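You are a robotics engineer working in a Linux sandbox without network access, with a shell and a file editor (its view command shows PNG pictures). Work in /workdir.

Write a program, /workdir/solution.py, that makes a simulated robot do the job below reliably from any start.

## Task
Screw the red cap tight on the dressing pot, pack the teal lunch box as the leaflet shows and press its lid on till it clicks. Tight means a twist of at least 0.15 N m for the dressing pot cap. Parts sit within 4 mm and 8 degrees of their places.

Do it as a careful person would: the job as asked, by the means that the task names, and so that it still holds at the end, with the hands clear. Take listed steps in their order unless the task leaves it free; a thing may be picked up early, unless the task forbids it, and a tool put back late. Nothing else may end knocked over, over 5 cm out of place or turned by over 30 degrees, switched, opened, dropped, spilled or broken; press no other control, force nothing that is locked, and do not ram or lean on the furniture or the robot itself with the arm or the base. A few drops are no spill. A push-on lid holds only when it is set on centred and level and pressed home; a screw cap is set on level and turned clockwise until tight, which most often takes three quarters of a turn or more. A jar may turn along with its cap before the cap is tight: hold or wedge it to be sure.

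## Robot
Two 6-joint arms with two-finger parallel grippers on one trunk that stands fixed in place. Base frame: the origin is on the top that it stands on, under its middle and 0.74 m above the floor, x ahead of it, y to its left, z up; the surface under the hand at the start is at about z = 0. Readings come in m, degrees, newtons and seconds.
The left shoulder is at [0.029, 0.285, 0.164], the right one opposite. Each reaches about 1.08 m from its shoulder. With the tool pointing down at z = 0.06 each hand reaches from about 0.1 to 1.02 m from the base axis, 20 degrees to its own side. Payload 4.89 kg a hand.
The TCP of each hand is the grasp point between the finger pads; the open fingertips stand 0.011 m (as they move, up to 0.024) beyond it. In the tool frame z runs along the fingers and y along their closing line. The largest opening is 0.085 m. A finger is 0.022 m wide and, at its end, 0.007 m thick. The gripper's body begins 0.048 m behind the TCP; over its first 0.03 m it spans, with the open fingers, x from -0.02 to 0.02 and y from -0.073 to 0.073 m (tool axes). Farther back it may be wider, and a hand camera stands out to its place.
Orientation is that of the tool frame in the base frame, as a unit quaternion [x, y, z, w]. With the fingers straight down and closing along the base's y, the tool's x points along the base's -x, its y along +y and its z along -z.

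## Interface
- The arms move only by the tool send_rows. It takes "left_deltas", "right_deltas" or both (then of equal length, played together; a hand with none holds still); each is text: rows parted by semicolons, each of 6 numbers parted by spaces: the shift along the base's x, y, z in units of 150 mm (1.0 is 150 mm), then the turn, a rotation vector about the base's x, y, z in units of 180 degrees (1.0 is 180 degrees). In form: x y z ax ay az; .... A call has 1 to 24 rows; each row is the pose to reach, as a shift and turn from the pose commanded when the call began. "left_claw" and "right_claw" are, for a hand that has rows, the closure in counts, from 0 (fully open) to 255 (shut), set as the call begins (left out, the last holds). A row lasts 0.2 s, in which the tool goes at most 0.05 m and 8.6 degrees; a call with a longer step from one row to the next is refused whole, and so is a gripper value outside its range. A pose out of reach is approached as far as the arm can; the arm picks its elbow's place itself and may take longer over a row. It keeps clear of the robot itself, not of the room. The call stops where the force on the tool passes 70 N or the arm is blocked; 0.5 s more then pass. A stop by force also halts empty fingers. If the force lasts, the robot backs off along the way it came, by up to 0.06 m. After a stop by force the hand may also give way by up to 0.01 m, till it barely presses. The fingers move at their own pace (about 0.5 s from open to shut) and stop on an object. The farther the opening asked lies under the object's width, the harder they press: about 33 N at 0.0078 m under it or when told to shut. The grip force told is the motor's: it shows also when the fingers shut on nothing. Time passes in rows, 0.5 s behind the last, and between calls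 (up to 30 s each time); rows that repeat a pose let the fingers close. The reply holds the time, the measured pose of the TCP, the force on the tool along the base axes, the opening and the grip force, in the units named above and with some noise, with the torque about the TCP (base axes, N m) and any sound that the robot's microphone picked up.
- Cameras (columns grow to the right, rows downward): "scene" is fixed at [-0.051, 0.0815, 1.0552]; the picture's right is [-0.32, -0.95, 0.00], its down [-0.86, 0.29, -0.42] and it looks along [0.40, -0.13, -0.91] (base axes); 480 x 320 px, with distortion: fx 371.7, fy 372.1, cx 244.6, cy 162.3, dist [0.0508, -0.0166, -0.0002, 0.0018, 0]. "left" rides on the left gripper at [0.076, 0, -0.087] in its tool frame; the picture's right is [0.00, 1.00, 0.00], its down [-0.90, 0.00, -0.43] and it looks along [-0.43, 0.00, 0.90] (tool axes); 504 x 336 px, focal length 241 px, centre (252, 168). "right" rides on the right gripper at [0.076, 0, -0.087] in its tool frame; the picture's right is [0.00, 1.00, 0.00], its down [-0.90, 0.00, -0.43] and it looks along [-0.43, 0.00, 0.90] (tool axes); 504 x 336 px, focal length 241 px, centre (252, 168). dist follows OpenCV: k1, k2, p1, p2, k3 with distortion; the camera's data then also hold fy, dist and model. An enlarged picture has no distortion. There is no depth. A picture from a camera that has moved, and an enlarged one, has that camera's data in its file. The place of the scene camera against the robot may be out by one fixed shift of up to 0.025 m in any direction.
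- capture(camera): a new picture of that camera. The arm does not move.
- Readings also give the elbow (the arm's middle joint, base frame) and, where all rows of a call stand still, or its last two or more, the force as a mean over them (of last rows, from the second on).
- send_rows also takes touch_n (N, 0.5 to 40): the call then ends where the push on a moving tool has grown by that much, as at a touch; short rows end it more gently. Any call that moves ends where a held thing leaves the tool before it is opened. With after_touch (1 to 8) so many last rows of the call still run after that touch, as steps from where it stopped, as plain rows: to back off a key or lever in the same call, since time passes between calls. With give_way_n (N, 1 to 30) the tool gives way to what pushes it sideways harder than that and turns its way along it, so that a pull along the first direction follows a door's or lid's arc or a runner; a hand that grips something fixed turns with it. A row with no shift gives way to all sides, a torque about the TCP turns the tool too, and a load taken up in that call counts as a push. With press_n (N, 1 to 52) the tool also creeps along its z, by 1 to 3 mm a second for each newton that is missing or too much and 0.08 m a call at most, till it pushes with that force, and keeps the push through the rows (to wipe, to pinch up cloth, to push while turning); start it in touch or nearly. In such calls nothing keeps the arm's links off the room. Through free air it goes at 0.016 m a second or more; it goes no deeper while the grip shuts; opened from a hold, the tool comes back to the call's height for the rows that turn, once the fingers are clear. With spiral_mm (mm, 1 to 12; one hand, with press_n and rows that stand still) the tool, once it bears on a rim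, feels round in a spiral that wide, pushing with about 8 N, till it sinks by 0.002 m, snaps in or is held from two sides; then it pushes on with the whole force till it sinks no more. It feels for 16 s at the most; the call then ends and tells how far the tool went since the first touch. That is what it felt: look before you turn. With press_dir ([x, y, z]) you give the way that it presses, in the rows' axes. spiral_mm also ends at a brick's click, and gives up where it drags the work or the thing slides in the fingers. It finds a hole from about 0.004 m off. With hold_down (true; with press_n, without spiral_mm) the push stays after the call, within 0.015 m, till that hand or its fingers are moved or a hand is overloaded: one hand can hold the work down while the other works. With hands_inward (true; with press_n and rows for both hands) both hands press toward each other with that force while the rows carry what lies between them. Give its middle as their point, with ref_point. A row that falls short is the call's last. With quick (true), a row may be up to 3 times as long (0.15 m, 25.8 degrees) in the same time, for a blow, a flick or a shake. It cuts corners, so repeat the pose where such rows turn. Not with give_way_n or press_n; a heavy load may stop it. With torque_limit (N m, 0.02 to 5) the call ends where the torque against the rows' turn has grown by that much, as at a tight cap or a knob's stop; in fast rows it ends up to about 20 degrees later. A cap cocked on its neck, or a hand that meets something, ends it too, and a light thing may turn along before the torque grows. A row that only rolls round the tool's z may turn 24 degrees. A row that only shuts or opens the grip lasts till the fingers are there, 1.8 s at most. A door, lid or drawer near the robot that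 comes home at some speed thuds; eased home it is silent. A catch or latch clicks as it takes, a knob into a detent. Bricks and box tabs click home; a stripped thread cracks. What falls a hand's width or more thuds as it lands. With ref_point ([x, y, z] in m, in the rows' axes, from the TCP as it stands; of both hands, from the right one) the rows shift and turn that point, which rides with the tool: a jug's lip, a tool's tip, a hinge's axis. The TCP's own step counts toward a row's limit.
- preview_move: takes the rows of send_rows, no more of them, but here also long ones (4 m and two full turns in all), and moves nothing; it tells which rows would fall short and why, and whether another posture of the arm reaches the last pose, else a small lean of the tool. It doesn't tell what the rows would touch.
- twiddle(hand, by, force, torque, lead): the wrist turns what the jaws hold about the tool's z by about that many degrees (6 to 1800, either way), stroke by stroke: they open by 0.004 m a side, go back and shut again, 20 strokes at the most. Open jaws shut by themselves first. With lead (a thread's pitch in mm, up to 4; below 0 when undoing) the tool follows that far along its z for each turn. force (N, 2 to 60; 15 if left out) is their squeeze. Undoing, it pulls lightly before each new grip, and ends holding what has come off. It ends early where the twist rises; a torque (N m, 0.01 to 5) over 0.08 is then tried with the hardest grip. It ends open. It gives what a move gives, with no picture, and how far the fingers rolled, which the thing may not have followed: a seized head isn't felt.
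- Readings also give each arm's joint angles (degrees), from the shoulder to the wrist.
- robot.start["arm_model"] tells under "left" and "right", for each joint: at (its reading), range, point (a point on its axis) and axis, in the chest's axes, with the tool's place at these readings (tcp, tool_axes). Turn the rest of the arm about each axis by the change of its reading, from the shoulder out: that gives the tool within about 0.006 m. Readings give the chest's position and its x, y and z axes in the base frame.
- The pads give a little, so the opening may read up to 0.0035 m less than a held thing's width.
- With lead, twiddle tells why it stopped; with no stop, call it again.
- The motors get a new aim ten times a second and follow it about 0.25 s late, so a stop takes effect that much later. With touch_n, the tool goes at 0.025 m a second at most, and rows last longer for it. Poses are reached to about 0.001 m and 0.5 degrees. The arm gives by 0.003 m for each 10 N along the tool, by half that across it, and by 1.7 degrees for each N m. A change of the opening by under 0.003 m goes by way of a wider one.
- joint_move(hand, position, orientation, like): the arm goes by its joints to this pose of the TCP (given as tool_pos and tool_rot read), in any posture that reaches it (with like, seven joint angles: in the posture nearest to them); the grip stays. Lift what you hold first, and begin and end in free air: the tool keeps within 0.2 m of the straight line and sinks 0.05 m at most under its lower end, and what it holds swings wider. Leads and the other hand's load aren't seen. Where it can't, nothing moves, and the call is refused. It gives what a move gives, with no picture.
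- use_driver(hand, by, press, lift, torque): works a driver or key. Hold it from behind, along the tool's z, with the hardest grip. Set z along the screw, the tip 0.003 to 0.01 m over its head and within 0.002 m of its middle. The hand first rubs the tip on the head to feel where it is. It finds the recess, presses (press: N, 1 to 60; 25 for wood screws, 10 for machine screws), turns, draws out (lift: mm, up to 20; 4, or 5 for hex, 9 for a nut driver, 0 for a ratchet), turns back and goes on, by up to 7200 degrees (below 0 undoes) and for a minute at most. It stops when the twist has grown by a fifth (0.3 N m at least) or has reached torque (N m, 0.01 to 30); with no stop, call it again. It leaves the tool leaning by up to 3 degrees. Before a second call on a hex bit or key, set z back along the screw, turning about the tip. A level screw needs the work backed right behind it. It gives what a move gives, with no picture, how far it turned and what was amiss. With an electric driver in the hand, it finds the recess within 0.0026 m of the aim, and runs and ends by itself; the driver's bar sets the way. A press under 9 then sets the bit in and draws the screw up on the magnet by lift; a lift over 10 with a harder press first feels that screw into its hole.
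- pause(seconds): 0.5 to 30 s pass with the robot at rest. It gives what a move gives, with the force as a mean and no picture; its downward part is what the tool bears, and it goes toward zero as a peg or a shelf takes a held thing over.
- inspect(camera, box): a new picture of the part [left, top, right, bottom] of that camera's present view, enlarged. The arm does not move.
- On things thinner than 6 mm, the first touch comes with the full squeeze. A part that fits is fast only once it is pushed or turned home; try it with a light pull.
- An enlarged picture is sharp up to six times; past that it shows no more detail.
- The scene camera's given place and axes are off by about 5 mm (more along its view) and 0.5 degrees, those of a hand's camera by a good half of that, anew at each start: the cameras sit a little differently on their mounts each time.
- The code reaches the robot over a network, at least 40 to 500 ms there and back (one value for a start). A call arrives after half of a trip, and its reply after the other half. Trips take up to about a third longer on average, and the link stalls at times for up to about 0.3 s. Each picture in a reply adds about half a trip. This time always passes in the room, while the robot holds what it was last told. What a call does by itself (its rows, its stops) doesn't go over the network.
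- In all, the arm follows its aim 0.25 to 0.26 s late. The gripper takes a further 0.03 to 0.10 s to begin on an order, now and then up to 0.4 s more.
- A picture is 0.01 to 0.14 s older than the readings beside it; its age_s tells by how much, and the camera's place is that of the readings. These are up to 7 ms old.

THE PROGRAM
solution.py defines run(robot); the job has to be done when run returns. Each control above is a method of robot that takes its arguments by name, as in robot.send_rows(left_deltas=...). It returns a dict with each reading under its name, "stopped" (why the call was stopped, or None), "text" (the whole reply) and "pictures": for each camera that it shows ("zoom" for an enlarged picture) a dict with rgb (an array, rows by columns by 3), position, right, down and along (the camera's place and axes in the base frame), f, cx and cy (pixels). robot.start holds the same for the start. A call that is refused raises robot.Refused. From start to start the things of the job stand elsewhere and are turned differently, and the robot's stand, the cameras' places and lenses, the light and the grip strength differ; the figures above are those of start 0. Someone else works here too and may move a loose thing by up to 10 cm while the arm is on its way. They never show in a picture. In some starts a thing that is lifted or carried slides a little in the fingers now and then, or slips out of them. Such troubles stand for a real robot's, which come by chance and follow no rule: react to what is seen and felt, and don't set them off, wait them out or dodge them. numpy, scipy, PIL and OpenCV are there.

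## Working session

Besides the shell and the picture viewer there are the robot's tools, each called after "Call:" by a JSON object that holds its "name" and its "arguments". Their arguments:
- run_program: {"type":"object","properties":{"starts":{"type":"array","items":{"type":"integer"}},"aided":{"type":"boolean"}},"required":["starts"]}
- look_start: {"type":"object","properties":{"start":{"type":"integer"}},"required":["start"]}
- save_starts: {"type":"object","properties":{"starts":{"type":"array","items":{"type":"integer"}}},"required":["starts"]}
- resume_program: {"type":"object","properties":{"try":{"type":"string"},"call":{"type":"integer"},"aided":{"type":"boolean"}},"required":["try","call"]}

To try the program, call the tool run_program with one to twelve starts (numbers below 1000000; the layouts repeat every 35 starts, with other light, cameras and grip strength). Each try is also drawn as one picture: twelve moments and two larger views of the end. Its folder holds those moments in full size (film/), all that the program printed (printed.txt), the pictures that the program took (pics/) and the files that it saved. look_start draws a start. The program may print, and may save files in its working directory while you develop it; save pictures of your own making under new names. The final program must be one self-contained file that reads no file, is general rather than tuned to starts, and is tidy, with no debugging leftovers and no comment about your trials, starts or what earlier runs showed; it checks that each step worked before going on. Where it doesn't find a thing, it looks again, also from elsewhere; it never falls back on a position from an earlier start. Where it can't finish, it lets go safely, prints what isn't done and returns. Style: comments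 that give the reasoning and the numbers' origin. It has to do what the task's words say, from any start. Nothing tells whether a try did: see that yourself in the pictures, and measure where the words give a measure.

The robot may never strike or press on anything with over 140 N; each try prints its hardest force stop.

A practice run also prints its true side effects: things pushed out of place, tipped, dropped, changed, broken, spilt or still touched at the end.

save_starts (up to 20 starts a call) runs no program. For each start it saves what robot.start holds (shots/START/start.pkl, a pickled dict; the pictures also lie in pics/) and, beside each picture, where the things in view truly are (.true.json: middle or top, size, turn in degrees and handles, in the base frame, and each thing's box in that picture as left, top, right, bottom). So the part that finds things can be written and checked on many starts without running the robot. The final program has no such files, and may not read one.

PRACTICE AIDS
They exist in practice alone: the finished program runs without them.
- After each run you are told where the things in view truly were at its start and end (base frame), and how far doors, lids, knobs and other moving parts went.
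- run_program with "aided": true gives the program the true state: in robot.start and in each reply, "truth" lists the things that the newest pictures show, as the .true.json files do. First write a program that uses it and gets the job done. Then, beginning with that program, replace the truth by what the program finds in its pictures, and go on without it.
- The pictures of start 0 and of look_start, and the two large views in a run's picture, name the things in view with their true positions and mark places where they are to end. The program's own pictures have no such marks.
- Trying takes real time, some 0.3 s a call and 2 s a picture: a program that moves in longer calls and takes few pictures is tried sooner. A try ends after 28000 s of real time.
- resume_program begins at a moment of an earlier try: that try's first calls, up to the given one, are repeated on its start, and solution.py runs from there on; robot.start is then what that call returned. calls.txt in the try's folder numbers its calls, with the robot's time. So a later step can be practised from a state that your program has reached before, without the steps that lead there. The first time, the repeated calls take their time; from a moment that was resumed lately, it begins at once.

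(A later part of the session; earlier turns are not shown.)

```bash
cd /workdir; cat src/50_hand.py
```

```text
# ---------------------------------------------------------------------------------------------
# Moving a hand

ROW_STEP, ROW_TURN = 0.04, 7.5      # a row may go 0.05 m and 8.6 degrees; this leaves a reserve
# The robot refuses poses nearer to its own links than about this (found with preview_move).
SELF_MARGIN, MAST_MARGIN = 0.034, 0.014
ARM_MARGIN = 0.04                   # air to the other arm
WAY_MARGIN = 0.02                   # air to the things on the table while travelling


def subdivide(poses, step, angle):
    """Poses along straight legs through the given ones, at most a step and an angle apart."""
    result = []
    for start, end in zip(poses, poses[1:]):
        distance, rotation = gap(start, end)
        count = max(1, int(np.ceil(max(distance / step, rotation / angle))))
        result += [blend(start, end, (k + 1) / count) for k in range(count)]
    return np.array(result)


class Hand:
    """One arm with its gripper and camera."""

    def __init__(self, cell, side):
        self.cell, self.side = cell, side
        self.foot = ARM_FOOT * MIRROR[side]
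        self.mount = np.eye(4)      # how the camera sits differently from its stated place
        self.gains = None           # the camera's colour balance
        self.load = None            # the part in the fingers ...
        self.load_pose = None       # ... its pose in the tool frame ...
        self.grip = None            # ... and the opening that it was taken with

    def read(self, name):
        return np.array(self.cell.reading[f'{self.side}_{name}'], float)

    @property
    def pose(self):
        pose = shift(self.read('tool_pos'))
        pose[:3, :3] = Rotation.from_quat(self.read('tool_rot')).as_matrix()
        return pose

    @property
    def opening(self):
        return float(self.read('opening'))

    @property
    def other(self):
        return self.cell.hands['left' if self.side == 'right' else 'right']

    # -- room to move

    def tool_balls(self):
        balls = gripper_balls(self.opening)
        if self.load is not None:
            carried = place_balls(self.load_pose[None], self.load.balls)[0]
            balls = np.vstack([balls, carried])
        return balls

    def balls(self, poses, bare=False):
        _, _, upper, lower = solve_arm(self.side, poses)
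        tool = gripper_balls(self.opening) if bare else self.tool_balls()
        return np.concatenate([upper, lower, place_balls(poses, tool)], 1)

    def air(self, poses, opening=None, skip=(), floor=CLUTTER):
        """For each pose: the air left over against the robot and the room, and the air to the
        table and its things.  The other arm's moving links are not counted: it can give way.
        With an opening given, the hand counts as empty."""
        _, in_reach, upper, lower = solve_arm(self.side, poses)
        tool = place_balls(poses, self.tool_balls() if opening is None else gripper_balls(opening))
        outer = np.concatenate([lower, tool], 1)
        whole = np.concatenate([upper, outer], 1)
        own = np.minimum(ball_gap(outer, np.vstack([arm_foot_balls(side) for side in MIRROR])),
                         ball_gap(outer[:, 12:], upper[:, :13]))
        near = np.minimum(ball_gap(whole, MAST), ball_gap(tool, lower[:, :8]) - 0.01)
        body = np.min([own - SELF_MARGIN, near - MAST_MARGIN, self.cell.table.wall_gap(whole)], 0)
        outer[..., 3] += 0.007 * (outer[..., 3] > 0.04)     # flanges stand out from the gripper's body and the wrist
        return np.where(in_reach, body, -1.0), self.cell.table.thing_gap(outer, skip, floor)

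    def describe(self, pose):
        """A pose as (bearing from the arm's foot, distance from it, height, yaw, lean x, lean y).
        Blending these swings the hand round its foot and keeps what it holds as level as it is."""
        offset = pose[:3, 3] - self.foot
        upright = pose @ turn(Y * 180)
        yaw = np.degrees(np.arctan2(upright[1, 0] - upright[0, 1], upright[0, 0] + upright[1, 1]))
        lean = turn_between(np.eye(4), turn(-Z * yaw) @ upright)
        return np.array([np.degrees(np.arctan2(offset[1], offset[0])), np.hypot(*offset[:2]),
                         offset[2], yaw, lean[0], lean[1]])

    def compose(self, values):
        """The poses for an array of descriptions."""
        bearing, distance, height, yaw, lean_x, lean_y = np.transpose(values)
        poses = np.tile(np.eye(4), (len(values), 1, 1))
        poses[:, :3, :3] = (Rotation.from_rotvec(np.outer(yaw, Z), degrees=True)
                            * Rotation.from_rotvec(np.outer(lean_x, X) + np.outer(lean_y, Y), degrees=True)).as_matrix()
        poses[:, :3, 3] = self.foot + np.column_stack([distance * np.cos(np.radians(bearing)),
                                                       distance * np.sin(np.radians(bearing)), height])
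        return poses @ turn(Y * 180)

    def way_through(self, stops):
        """Poses a row apart that lead through some described stops."""
        values = []
        for a, b in zip(stops, stops[1:]):
            coarse = self.compose(np.linspace(a, b, 9))
            steps = np.array([gap(p, q) for p, q in zip(coarse, coarse[1:])]) / [ROW_STEP, ROW_TURN]
            values += list(np.linspace(a, b, 1 + int(np.ceil(8 * steps.max() - 1e-3)))[1:])
        return self.compose(values or stops[-1:])

    def routes(self, goal, other_stays=False):
        """Clear ways to the goal, the plainest first.  The other arm counts only if it stays."""
        ends = np.array([self.pose, goal])
        first, last = self.describe(ends[0]), self.describe(ends[1])
        # Of the two ways round, the tool has to turn the one that keeps the last joint in range.
        joints = solve_arm(self.side, ends)[0]
        expected = MIRROR[self.side][1] * ((joints[1, 0] - joints[0, 0]) - (joints[1, 5] - joints[0, 5]))
        last[3] += 360 * np.round((first[3] + expected - last[3]) / 360)
        other = self.other.balls(self.other.pose[None])

        def least_air(poses):
            arm = ball_gap(self.balls(poses), other).min() if other_stays else np.inf
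            return np.append(np.min(self.air(poses), 1), arm)

        # A way may be as tight as its own ends are.
        needed = np.minimum(least_air(ends), [0, WAY_MARGIN, ARM_MARGIN]) - 0.002

        def changed(values, distance=None, height=None):
            values = values.copy()
            values[1] = values[1] if distance is None else distance
            values[2] = values[2] if height is None else max(values[2], height)
            return values

        def plain_stops():
            for height, distance in itertools.product((None, 0.16, 0.22, 0.30, 0.40), (None, 0.42, 0.32, 0.52)):
                middle = []
                if distance is not None:
                    swung = changed(last, distance, height)
                    swung[3:] = first[3:] + [last[0] - first[0], 0, 0]
                    middle = [changed(first, distance, height), (swung + changed(last, distance, height)) / 2,
                              changed(last, distance, height)]
                yield [first, changed(first, None, height), *middle, changed(last, None, height), last]

        def escapes(end):
            """Random roomy stops that can be reached straight from an end of the way."""
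            for _ in range(60):
                stop = changed(end, *self.cell.dice.uniform([0.28, 0.1], [0.55, 0.5]))
                stop[[0, 3]] += self.cell.dice.normal(0, [15, 35])
                stop[4:] *= self.cell.dice.uniform(0, 1) ** 2
                if (least_air(self.way_through([end, stop])) >= needed).all():
                    yield stop

        roundabout = ([first, a, b, last] for a, b in zip(escapes(first), escapes(last)))
        for stops in itertools.chain(plain_stops(), roundabout):
            way = self.way_through(stops)
            if (least_air(way) >= needed).all():
                yield way

    def clear_of(self, balls):
        return ball_gap(self.balls(self.pose[None]), balls.reshape(-1, 4))[0] > ARM_MARGIN

    def give_way(self, wanted):
        """Leave the room that the given balls fill.  Returns whether that could be done."""
        wanted = wanted.reshape(-1, 4)
        if self.clear_of(wanted):
            return True
        inward = MIRROR[self.side][1]
        parks = self.compose([[bearing * inward, distance, height, (bearing - 20) * inward, 0, 0]
                              for bearing in range(-60, 121, 20) for distance in (0.28, 0.4) for height in (0.25, 0.4, 0.6)])
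        body, things = self.air(parks)
        air = np.array([ball_gap(balls[None], wanted)[0] for balls in self.balls(parks)])
        good = (body > 0) & (things > WAY_MARGIN) & (air > ARM_MARGIN) & [self.other.clear_of(b) for b in self.balls(parks)]
        cost = np.array([gap(self.pose, park)[0] for park in parks]) - 4 * np.minimum(air, 0.12)
        for park in parks[good][np.argsort(cost[good])[:5]]:
            for way in self.routes(park, other_stays=True):
                self.follow(way)
                return True
        return False

    # -- motion

    def send(self, rows, closure=None, **options):
        """One call of send_rows through the given poses.  The rows count from the commanded pose,
        which differs from the read one by a nearly steady 1 to 3 mm; counting them from the read
        pose cancels that."""
        start = self.pose
        text = ';'.join(' '.join(f'{v:.5f}' for v in np.append((row[:3, 3] - start[:3, 3]) / 0.15,
                                                             turn_between(start, row) / 180))
                        for row in rows)
        if closure is not None:
            options[f'{self.side}_claw'] = int(closure)
        try:
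            self.cell.reading = self.cell.robot.send_rows(**{f'{self.side}_deltas': text}, **options)
        except self.cell.robot.Refused as refusal:
            raise Trouble(f'a move was refused: {refusal}') from None
        self.cell.sounds += re.findall(r'heard: (.*)', self.cell.reading['text'])
        for hand in (self, self.other):
            if hand.load and hand.opening < hand.grip / 2:
                part = hand.let_go()
                self.cell.table.let_fall(part)
                raise Trouble(f'the {part.name} slipped out of the fingers')
        return self.cell.reading['stopped']

    def take(self, part, pose):
        """Note that the fingers hold the part that lay at a pose; they have centred it."""
        self.load, self.load_pose = part, inverse(self.pose) @ pose
        self.load_pose[1, 3] -= apply(self.load_pose, part.middle)[1]
        self.cell.table.poses.pop(part, None)

    def let_go(self):
        """Note that the load is no longer held.  Returns it."""
        part, self.load = self.load, None
        self.cell.table.poses[part] = self.pose @ self.load_pose
        return part

    def follow(self, way, step=ROW_STEP, angle=ROW_TURN):
        """Move through free air along the given poses, and check that the hand got there."""
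        rows = subdivide([self.pose] + list(way), step * 1.1, angle * 1.1)
        for piece in np.array_split(rows, int(np.ceil(len(rows) / 21))):   # under half a turn a call
            stopped = self.send(piece)
            if stopped or gap(self.pose, piece[-1])[0] > 0.01:
                raise NoWay(f'the {self.side} hand did not get through: {stopped or "it fell short"}')

    def go(self, goal, then=(), other_stays=False):
        """Travel to a pose.  The other arm first clears the way, and the poses that follow it."""
        for second_try in (False, True):
            if second_try:      # the arms may stand in each other's way: this one steps back by 0.1 m
                self.give_way(self.other.balls(self.other.pose[None]) + [0, 0, 0, 0.1])
            for way in itertools.islice(self.routes(goal, other_stays), 3):
                wanted = self.balls(np.array(list(way[::-2]) + list(then)))
                if self.other.clear_of(wanted) if other_stays else self.other.give_way(wanted):
                    return self.follow(way)
        raise NoWay(f'there is no clear way for the {self.side} hand')

    def settle(self, goal):
        """Get exactly to a pose nearby.  Each move ends about half a millimetre off at random, so
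        damped corrections are made till one lands well."""
        for share in (1, 1, 0.7, 0.7, 0.7, 0.7, 0.7):
            if (np.abs(goal - self.pose)[:3, 3] < [0.0004, 0.0004, 0.0008]).all() and gap(self.pose, goal)[1] < 0.6:
                break
            self.follow([blend(self.pose, goal, share)])

    def feel(self, goal, force=4):
        """Move straight to a pose, gently.  Returns whether a touch ended the move."""
        return self.send(subdivide([self.pose, goal], max(0.004, gap(self.pose, goal)[0] / 23), 2), touch_n=force) is not None

    def ease(self, force):
        """End a push.  It has left the arm's aim 0.3 mm deeper for each newton than the tool is."""
        self.send([self.pose @ shift(-Z * 0.0003 * force)])

    def raised(self, pose):
        """The pose, lifted if need be so that the hand and its load are clear above the clutter."""
        balls = place_balls(pose[None], self.tool_balls())[0]
        return shift(Z * max(0, CLUTTER + WAY_MARGIN + 0.002 - (balls[:, 2] - balls[:, 3]).min())) @ pose

    def withdraw(self):
        """Get up out of the clutter; empty fingers first go back along their own line."""
        if gap(self.pose, self.raised(self.pose))[0] > 0.003:
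            back = self.pose if self.load else self.pose @ shift(-Z * 0.035)
            if not self.other.load:
                self.other.give_way(self.balls(self.raised(back)[None]))
            self.follow([back, self.raised(back)], step=0.02)

    def set_opening(self, opening):
        self.send([self.pose], closure=np.clip(round(255 * (1 - opening / FULL_OPENING)), 0, 255))

    def grasp(self, width):
        """Shut the fingers and check that they hold something of the given width."""
        self.set_opening(0)
        self.grip = self.opening
        if not max(width - 0.005, width / 2) < self.grip < width + 0.004:
            raise Trouble(f'the fingers shut to {self.grip * 1000:.0f} mm instead of {width * 1000:.0f} mm')

    # -- pictures

    def picture(self, points=None):
        """A new picture of this hand's camera, enlarged round the given points if there are any."""
        if points is not None:
            pixels = View(self).project(points)
            low, high = pixels.min(0), pixels.max(0)
            # The enlargement keeps the 3:2 shape, and shows nothing more beyond six times.
            half = max(1.1 * (high - low)[0] / 2 + 6, 1.5 * (1.1 * (high - low)[1] / 2 + 6), 42)
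            if half < 230:
                half = np.array([half, half / 1.5])
                middle = np.clip((low + high) / 2, half, PICTURE_SIZE - half)
                box = [int(round(v)) for v in np.append(middle - half, middle + half)]
                return View(self, self.cell.robot.inspect(camera=self.side, box=box)['pictures']['zoom'])
        return View(self, self.cell.robot.capture(camera=self.side)['pictures'][self.side])

    def viewpoints(self, point, distance, skip=()):
        """Clear poses from which the camera sees the point above the fingers, with the direction
        from the point to the camera for each."""
        poses = []
        for yaw, lean in itertools.product(range(0, 360, 20), (13, 0, -15, -30)):
            pose = pointing_down([0, 0, 0], yaw, lean)
            pose[:3, 3] = point - apply(pose, CAMERA[:3, 3] + distance * SIGHT)
            poses.append(pose)
        poses = np.array(poses)
        body, things = self.air(poses)
        cameras = (poses @ CAMERA)[:, :3, 3]
        sight = chain(point + (cameras - point) * 0.1, point + (cameras - point) * 0.7, 0.02, 8)
        fixed = np.vstack([MAST, arm_foot_balls('left'), arm_foot_balls('right')])
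        free = np.minimum(ball_gap(sight, solve_arm(self.side, poses)[2]), ball_gap(sight, fixed))
        good = (body > 0.005) & (things > WAY_MARGIN) & (free > 0)
        hidden = self.cell.table.thing_gap(sight, skip, -1) < 0
        if (good & ~hidden).sum() >= 6:
            good &= ~hidden
        return poses[good], unit(cameras - point)[good]

    def effort(self, pose):
        """About how many rows the way to a pose takes."""
        joints = solve_arm(self.side, np.array([self.pose, pose]))[0]
        return max(gap(self.pose, pose)[0] / ROW_STEP, np.abs(joints[1] - joints[0]).max() / ROW_TURN)

    def look_from(self, pose, point):
        """Go to a viewpoint, with the other arm out of the line of sight too."""
        self.go(pose)
        self.other.give_way(chain(point, (pose @ CAMERA)[:3, 3], 0.03, 8))
```

```bash
cd /workdir; cat src/60_search.py src/70_handle.py
```

```text
# ---------------------------------------------------------------------------------------------
# Finding things

GOOD_FIT = 0.55     # a true fit finds 0.6 to 1 of the edges in sight, a false one under half
LOOSE_PARTS = (LID, ICE, SALAD, FORK, CHICKPEAS, POT, CAP)


class Cell:
    """The robot, and what it knows of its table."""

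    def __init__(self, robot):
        self.robot, self.reading = robot, robot.start
        self.table = Table()
        self.hands = {side: Hand(self, side) for side in MIRROR}
        self.sounds = []
        self.cap_is_tight = False
        self.setbacks = 0
        self.dice = np.random.default_rng(0)

    def whim(self, count=None):
        """Noise for the costs of choices.  It grows with each setback, so that a step is not
        tried in the same way again."""
        return self.dice.normal(0, 1e-6 + 2.0 * min(self.setbacks, 3), count)

    def look_at(self, point, distance, wish, skip=(), hands=None):
        """Bring an empty hand's camera to a distance from a point, and return that hand.
        wish gives the cost of a tool pose and its direction from the point."""
        hands = hands or [hand for hand in self.hands.values() if not hand.load]
        for farther in (0, 0.07, 0.14):
            options = [(hand.effort(pose) + 60 * np.linalg.norm(point - hand.foot) + wish(pose, direction) + self.whim(), hand, pose)
                       for hand in hands for pose, direction in zip(*hand.viewpoints(point, distance + farther, skip))]
            for _, hand, pose in sorted(options, key=lambda option: option[0])[:5]:
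                with suppress(NoWay):
                    hand.look_from(pose, point)
                    return hand
        raise Trouble('no camera can get a view of the place')

    def explore(self):
        """Map the table, calibrate the cameras on the box and measure every part."""
        # The hands begin over the leaflet, whose top is 0.27 m high.
        for hand in self.hands.values():
            hand.follow([shift(Z * max(0, 0.36 - hand.pose[2, 3])) @ hand.pose])
        views = []
        for point, yaw, lean in (([0.32, -0.24, 0.38], 0, 22), ([0.30, -0.30, 0.33], 100, 5)):
            for side, hand in self.hands.items():
                hand.go(pointing_down(point * MIRROR[side] + Z * 0.02 * self.setbacks, yaw * MIRROR[side][1], lean))
            views += [hand.picture() for hand in self.hands.values()]

        def note(part, pose):
            for known in [self.table.poses] + [view.things for view in views if part not in BOARDS]:
                known[part] = pose

        note(LEAFLET, spot(LEAFLET, views, ([0.5, 0], [0.1, 0.25]), np.arange(-6, 7, 2))[0][1] @ turn(Y * LEAFLET_LEAN))
        for board, side in zip(BOARDS, ('right', 'left')):
            note(board, spot(board, views, ([0.33, -0.3 * MIRROR[side][1]], [0.2, 0.25]), np.arange(-15, 16, 3))[0][1]
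                 @ shift(-Z * board.base))
        for part in LOOSE_PARTS + (BOX,):
            note(part, spot(part, views)[0][1])
        for hand in self.hands.values():
            self.calibrate(hand)
        for part in LOOSE_PARTS:
            self.locate(part)

    def calibrate(self, hand):
        """Find how the hand's camera sits, from pictures of the box that differ in yaw, distance
        and slant: the box stands flat on the table, and must come out the same in all of them."""
        box, views = self.table.poses[BOX], []
        for distance, slant in ((0.34, 0), (0.26, 0), (0.30, 28), (0.28, 0)):
            def wish(pose, direction):
                return (2 * abs(angle_between(direction, Z) - slant)
                        + sum(0.6 * max(0, 75 - gap(view.stated, pose @ CAMERA)[1]) for view in views))

            self.look_at(apply(box, Z * BOX.size[2]), distance, wish, (BOX,), [hand])
            if not views:
                box = spot(BOX, [hand.picture()], (box[:2, 3], [0.13, 0.13]))[0][1]
            views.append(hand.picture(BOX.around(box, 0.012)))
        fits = []
        for yaw in (0, 180):        # only the long divider tells the box's two ends apart
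            hand.mount = np.eye(4)
            fits.append((Fit(BOX, views, box @ turn(Z * yaw), ON_THE_TABLE, hand=hand), hand.mount))
        fit, hand.mount = max(fits, key=lambda pair: pair[0].share)
        if fit.share < 0.65 or fit.shares.min() < 0.45:
            hand.mount = np.eye(4)
            raise Trouble('the pictures of the box do not agree')
        self.table.poses[BOX] = fit.pose

    def overview(self):
        """New pictures that cover the whole table."""
        def wish(_, direction):
            return 0.5 * angle_between(direction, Z) + 6 * self.dice.normal()

        middle = self.table.leaflet_foot[1]
        return [self.look_at(np.array([x, y, 0]), 0.42, wish).picture()
                for x, y in ((0.35, middle - 0.35), (0.1, -0.2), (0.35, middle), (0.1, 0.2), (0.35, middle + 0.35))]

    def examine(self, part, point):
        """Measure a part near a point from two sides.  Returns the fit, or None if it is not there."""
        views, points = [], []

        def wish(_, direction):
            return (0.4 * abs(angle_between(direction, Z) - 22)
                    + sum(2 * max(0, 32 - angle_between(direction, view.camera[:3, 3] - point)) for view in views))

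        for reach in (0.13, 0.05):      # someone may have moved it by 0.1 m
            hand = self.look_at(point, 0.18 + 0.8 * part.radius, wish, (part,))
            wide = hand.picture()
            rises = (0, 0.04) if part is not BOX and self.table.over_box(shift(point)) else (0,)
            score, pose = max((spot(part, [wide], (point[:2], [reach, reach]), rise=rise)[0] for rise in rises),
                              key=lambda found: found[0])
            if score < 0.15:
                return None
            point = apply(pose, Z * part.pattern_height)
            if part.sides:
                point = blot_middle(wide, part, point)
                pose[:2, 3] = point[:2]
            views.append(hand.picture(part.around(pose, 0.008)))
            points.append(point)
        middle = meeting_point(views, points) + part.middle - Z * part.pattern_height
        return best_fit(part, views, middle, yaw_of(pose))

    def locate(self, part):
        """Measure where a part lies now: near where it was last seen, or else anywhere on the table."""
        for search in range(3):
            if search == 0 and part in self.table.poses:
                leads = [self.table.poses[part]]
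            else:
                leads = [pose for score, pose in spot(part, self.overview()) if score > 0.2]
            for pose in leads:
                for _ in range(2):
                    point = apply(pose, part.middle)
                    fit = self.examine(part, np.append(point[:2], min(point[2], CLUTTER)))
                    if fit is None:
                        break
                    if (fit.share > GOOD_FIT and fit.shares.min() > 0.4 and fit.doubt[:3].max() < 0.003
                            and lowest(part, fit.pose) > -0.008):
                        return self.table.note(part, fit.pose)
                    pose = fit.pose if fit.share > 0.3 else pose
        raise Trouble(f'the {part.name} is nowhere to be seen')

    def look_into_box(self, parts):
        """Measure the box and parts that should sit in it.  Returns the fit of each."""
        box, views = self.table.poses[BOX], []
        point = apply(box, np.mean([PLACES[part] + part.middle for part in parts], 0))

        def wish(_, direction):
            return (abs(angle_between(direction, Z) - 13)
                    + sum(2 * max(0, 22 - angle_between(direction, view.camera[:3, 3] - point)) for view in views))

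        for _ in range(2):
            views.append(self.look_at(point, 0.27, wish, (BOX, *PLACES)).picture(BOX.around(box)))
        if LID not in parts:
            fit = Fit(BOX, views, box, ON_THE_TABLE)
            if fit.share < GOOD_FIT:
                raise Trouble('the box is not where it was')
            self.table.note(BOX, fit.pose)
        # The height of the flat parts does not show well; it is felt for instead.
        return [confirm(part, views, self.table.place_of(part), ON_THE_TABLE / 3 if part in FLAT_PARTS else IN_THE_BOX)
                for part in parts]


# ---------------------------------------------------------------------------------------------
# Taking things up and setting them down

PAD = 0.008         # the pads bear on a thing about this far behind the fingertips
STEEPEST = 52       # the tool leans no more than this near the table

# pose: the part's, as one of its look-alike turns.  grasp: the tool's pose in that frame.
Plan = namedtuple('Plan', 'cost hand part pose grasp width opening goal', defaults=[None])


def pinch_pose(pinch, slide=0.0, lean=0.0):
    """The tool's pose over a resting part; leaning, it keeps the finger's lower corner at the tips' height."""
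    height = pinch.tips + PAD * abs(np.cos(np.radians(lean))) + 0.011 * abs(np.sin(np.radians(lean)))
    return turn(Z * pinch.yaw) @ pointing_down([slide, 0, height], 0, lean) @ shift(Z * (PAD - fingertip(pinch.width)))


def above(tool, opening):
    """Tool poses drawn back along their own line till the empty hand is above the clutter."""
    balls = place_balls(tool, gripper_balls(opening))
    rise = np.maximum(CLUTTER + WAY_MARGIN + 0.002 - (balls[..., 2] - balls[..., 3]).min(1), 0.04)
    tool = tool.copy()
    tool[:, :3, 3] -= tool[:, :3, 2] * (rise / np.maximum(-tool[:, 2, 2], 0.5))[:, None]
    return tool


def find_grasps(cell, part, leans=None):
    """The clear ways to take a part where it lies, the best first.  With leans given, only the
    pinch that it is packed by counts, with the tool leaning from the part's top by one of them."""
    pose = cell.table.poses[part]
    if not part.turns and tilt_of(pose) > 3:
        level = apply(inverse(pose), pose[:3, 3] + np.cross(Z, pose[:3, 2]))
        pose = pose @ turn(Z * np.degrees(np.arctan2(-level[0], level[1])))
    poses = [pose @ turn(Z * angle) for angle in range(0, 360, 360 // part.turns if part.turns else 15)]
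    plans = []
    daring = not leans and cell.setbacks > 1        # then shallow and tight grasps are tried too
    for rank, pinch in enumerate(part.pinches[:1] if leans else part.pinches):
        width, upright = pinch.width, inverse(part.resting(pinch.rest))
        grasps = [((0.4 if leans else 0.06) * abs(lean) + 150 * abs(slide) + 1000 * short + rank,
                   upright @ pinch_pose(pinch, slide, lean) @ turn(Z * back) @ shift(-Z * short))
                  for back in ((0, 180) if part.turns == 1 else (0,)) for slide in pinch.slides
                  for lean in leans or range(-180, 180, 15) for short in ((0, 0.005) if daring and pinch.tips > 0.01 else (0,))]
        options = [(cost, pose, grasp) for cost, grasp in grasps
                   if block_gap(place_balls(grasp[None], PALM), shift(part.middle), part.size / 2) > 0
                   for pose in poses if angle_between((pose @ grasp)[:3, 2], -Z) < STEEPEST]
        tools = np.array([pose @ grasp for _, pose, grasp in options])
        for hand, play in itertools.product(cell.hands.values(), (0.024, 0.014, 0.005 if daring else 0.008) if options else ()):
            opening = min(width + play, FULL_OPENING)
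            high = above(tools, opening)
            checks = [hand.air(tools, width, (part,), 0), hand.air(tools, opening, (part,), 0),
                      hand.air(shift(Z * 0.085) @ tools, width, (part,), 0)]
            checks += [hand.air(tools + (high - tools) * share, opening, (part,), 0) for share in (0.25, 0.5, 1)]
            body, things = np.min(checks, 0)
            costs = (cell.whim(len(tools)) - 120 * play - 100 * np.minimum(body, 0.03) - 400 * np.minimum(things, 0.006)
                     + 8 * np.linalg.norm(tools[:, :3, 3] - hand.foot, axis=1) + 20 * tools[:, 2, 1] ** 2)
            plans += [Plan(options[k][0] + costs[k], hand, part, *options[k][1:], width, opening)
                      for k in np.flatnonzero((body > 0) & (things > (-0.002 if daring else 0.0005)))]
    return sorted(plans, key=lambda plan: plan.cost)


def choose_goal(hand, grasp, goals, costs, release=None):
    """Of some poses for a part, the cheapest that the hand can bring it to: (cost, pose), or None.
    release: (part, opening), if the opened fingers are to be checked against the things there."""
    tools = goals @ grasp
    order = np.flatnonzero(-tools[:, 2, 2] > np.cos(np.radians(STEEPEST)))
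    order = order[np.argsort(costs[order])[:300]]
    if not len(order):
        return None
    tools, (part, opening) = tools[order], release or (None, 0.05)
    if hand.load:       # it may have slid up between the fingers; it is then let go when their tips touch
        tools = shift(Z * 0.012) @ tools
    (body, things), high = hand.air(tools, opening, (part,), 0), hand.air(above(tools, opening), opening)
    body = np.min([body, high[0], hand.air(shift(Z * 0.085) @ tools, opening)[0]], 0)
    good = (body > 0.002) & (high[1] > 0.01) & ((things > 0.0005) | (release is None))
    totals = np.where(good, costs[order] - 100 * np.minimum(body, 0.03), np.inf)
    return (totals.min(), goals[order[totals.argmin()]]) if good.any() else None


def choose_free_place(cell, hand, part, grasp, opening, rest, near, places):
    """A free place close to a point for a part held by a grasp; places keeps the lists made so far."""
    if hand not in places:
        goals, costs = cell.table.free_places(part, hand, rest)
        places[hand] = goals, costs + 12 * np.linalg.norm(goals[:, :3, 3] - near, axis=1) + cell.whim(len(goals)) / 3
    return choose_goal(hand, grasp, *places[hand], (part, opening))


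def best_plan(plans, goal_for):
    """The cheapest of the first few grasps that have a goal, or None."""
    found = []
    for plan in plans[:400]:
        if goal := goal_for(plan):
            found.append(plan._replace(cost=plan.cost + goal[0], goal=goal[1]))
        if len(found) == 10:
            break
    return min(found, key=lambda plan: plan.cost, default=None)


def pick(cell, plan):
    """Take a part up, after a last look from right above it."""
    hand, part = plan.hand, plan.part
    hand.set_opening(plan.opening)
    hand.go(above((plan.pose @ plan.grasp)[None], plan.opening)[0], then=[plan.pose @ plan.grasp])
    fit = confirm(part, [hand.picture(part.around(plan.pose, 0.012))], plan.pose)
    if fit.share < 0.5 or gap(fit.pose, plan.pose)[0] > 0.005:
        raise Trouble(f'the {part.name} has moved')
    tool = fit.pose @ plan.grasp
    hand.settle(above(tool[None], plan.opening)[0])
    if hand.feel(tool, 5) and gap(hand.pose, tool)[0] > (0.007 if cell.setbacks > 2 else 0.003):
        raise Trouble(f'the fingers met something on their way to the {part.name}')
    hand.grasp(plan.width)
    hand.take(part, fit.pose)
    hand.withdraw()


def measure_load(hand, views=()):
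    """Measure how the part lies in the fingers: it may have slid or swung about the pads."""
    part, guess = hand.load, hand.pose @ hand.load_pose
    views = [hand.picture(part.around(guess, 0.012)), *views]
    pads = hand.pose @ shift(Z * (fingertip(hand.opening) - PAD))
    best = confirm(part, views, guess, IN_THE_FINGERS, pads)
    for swing in (0, -15, 15, -30, 30):
        if best.share < 0.75:
            fit = Fit(part, views, pads @ turn(Y * swing) @ inverse(pads) @ guess, SHAKEN, FAR_REACH, pads, expected=True)
            best = fit if fit.share > best.share + 0.05 else best
    if best.share < 0.5:
        raise Trouble(f'the {part.name} does not lie in the fingers as it should')
    hand.load_pose = inverse(hand.pose) @ best.pose


def squared(load_pose):
    """The pose of a round part in the fingers, turned about its axis to face as its pinch does."""
    closing = load_pose[1, :3]
    return load_pose @ turn(Z * np.degrees(np.arctan2(-closing[0], closing[1])))


def release(hand, play):
    """Open the fingers by a little, and leave."""
    hand.set_opening(hand.opening + play)
    hand.let_go()
    hand.withdraw()


def set_down(hand, goal):
    """Lower the load from above a free place until it touches, and let go."""
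    tool = goal @ inverse(hand.load_pose)
    hand.settle(hand.raised(tool))
    hand.feel(shift(-Z * 0.02) @ tool)
    release(hand, 0.014)


def set_aside(cell, hand):
    """Put what the hand holds on a free place nearby."""
    part = hand.load
    hand.withdraw()
    with suppress(Trouble):     # unmeasured, the touch will still find the table
        measure_load(hand)
    for rest in (0 * Z, *part.sides):
        if goal := choose_free_place(cell, hand, part, inverse(hand.load_pose), hand.opening + 0.014, rest, hand.pose[:3, 3], {}):
            hand.go(hand.raised(goal[1] @ inverse(hand.load_pose)))
            return set_down(hand, goal[1])
    raise Trouble(f'there is no free place for the {part.name}')


def relocate(cell, part, near):
    """Move a part that has toppled, or that no hand can take squarely, to a flat and roomy place."""
    grasps = find_grasps(cell, part)
    for rest in (0 * Z, *part.sides):       # upright, or else so that the next move can stand it up
        places = {}
        plan = best_plan(grasps, lambda plan: choose_free_place(
            cell, plan.hand, part, plan.grasp, plan.width + 0.014, rest, near, places))
        if plan:
            pick(cell, plan)
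            plan.hand.go(plan.hand.raised(plan.goal @ plan.grasp))
            measure_load(plan.hand)
            set_down(plan.hand, plan.goal)
            return cell.locate(part)
    raise Trouble(f'no hand can take the {part.name} where it lies')


def fetch(cell, part, goal_for, near, leans=(0,)):
    """Take a part from its top, by a grasp that has a goal; move it first if there is none."""
    for _ in range(4):
        if plan := best_plan(find_grasps(cell, part, leans), goal_for):
            pick(cell, plan)
            return plan
        relocate(cell, part, near)
    raise Trouble(f'the {part.name} cannot be taken from its top')
```

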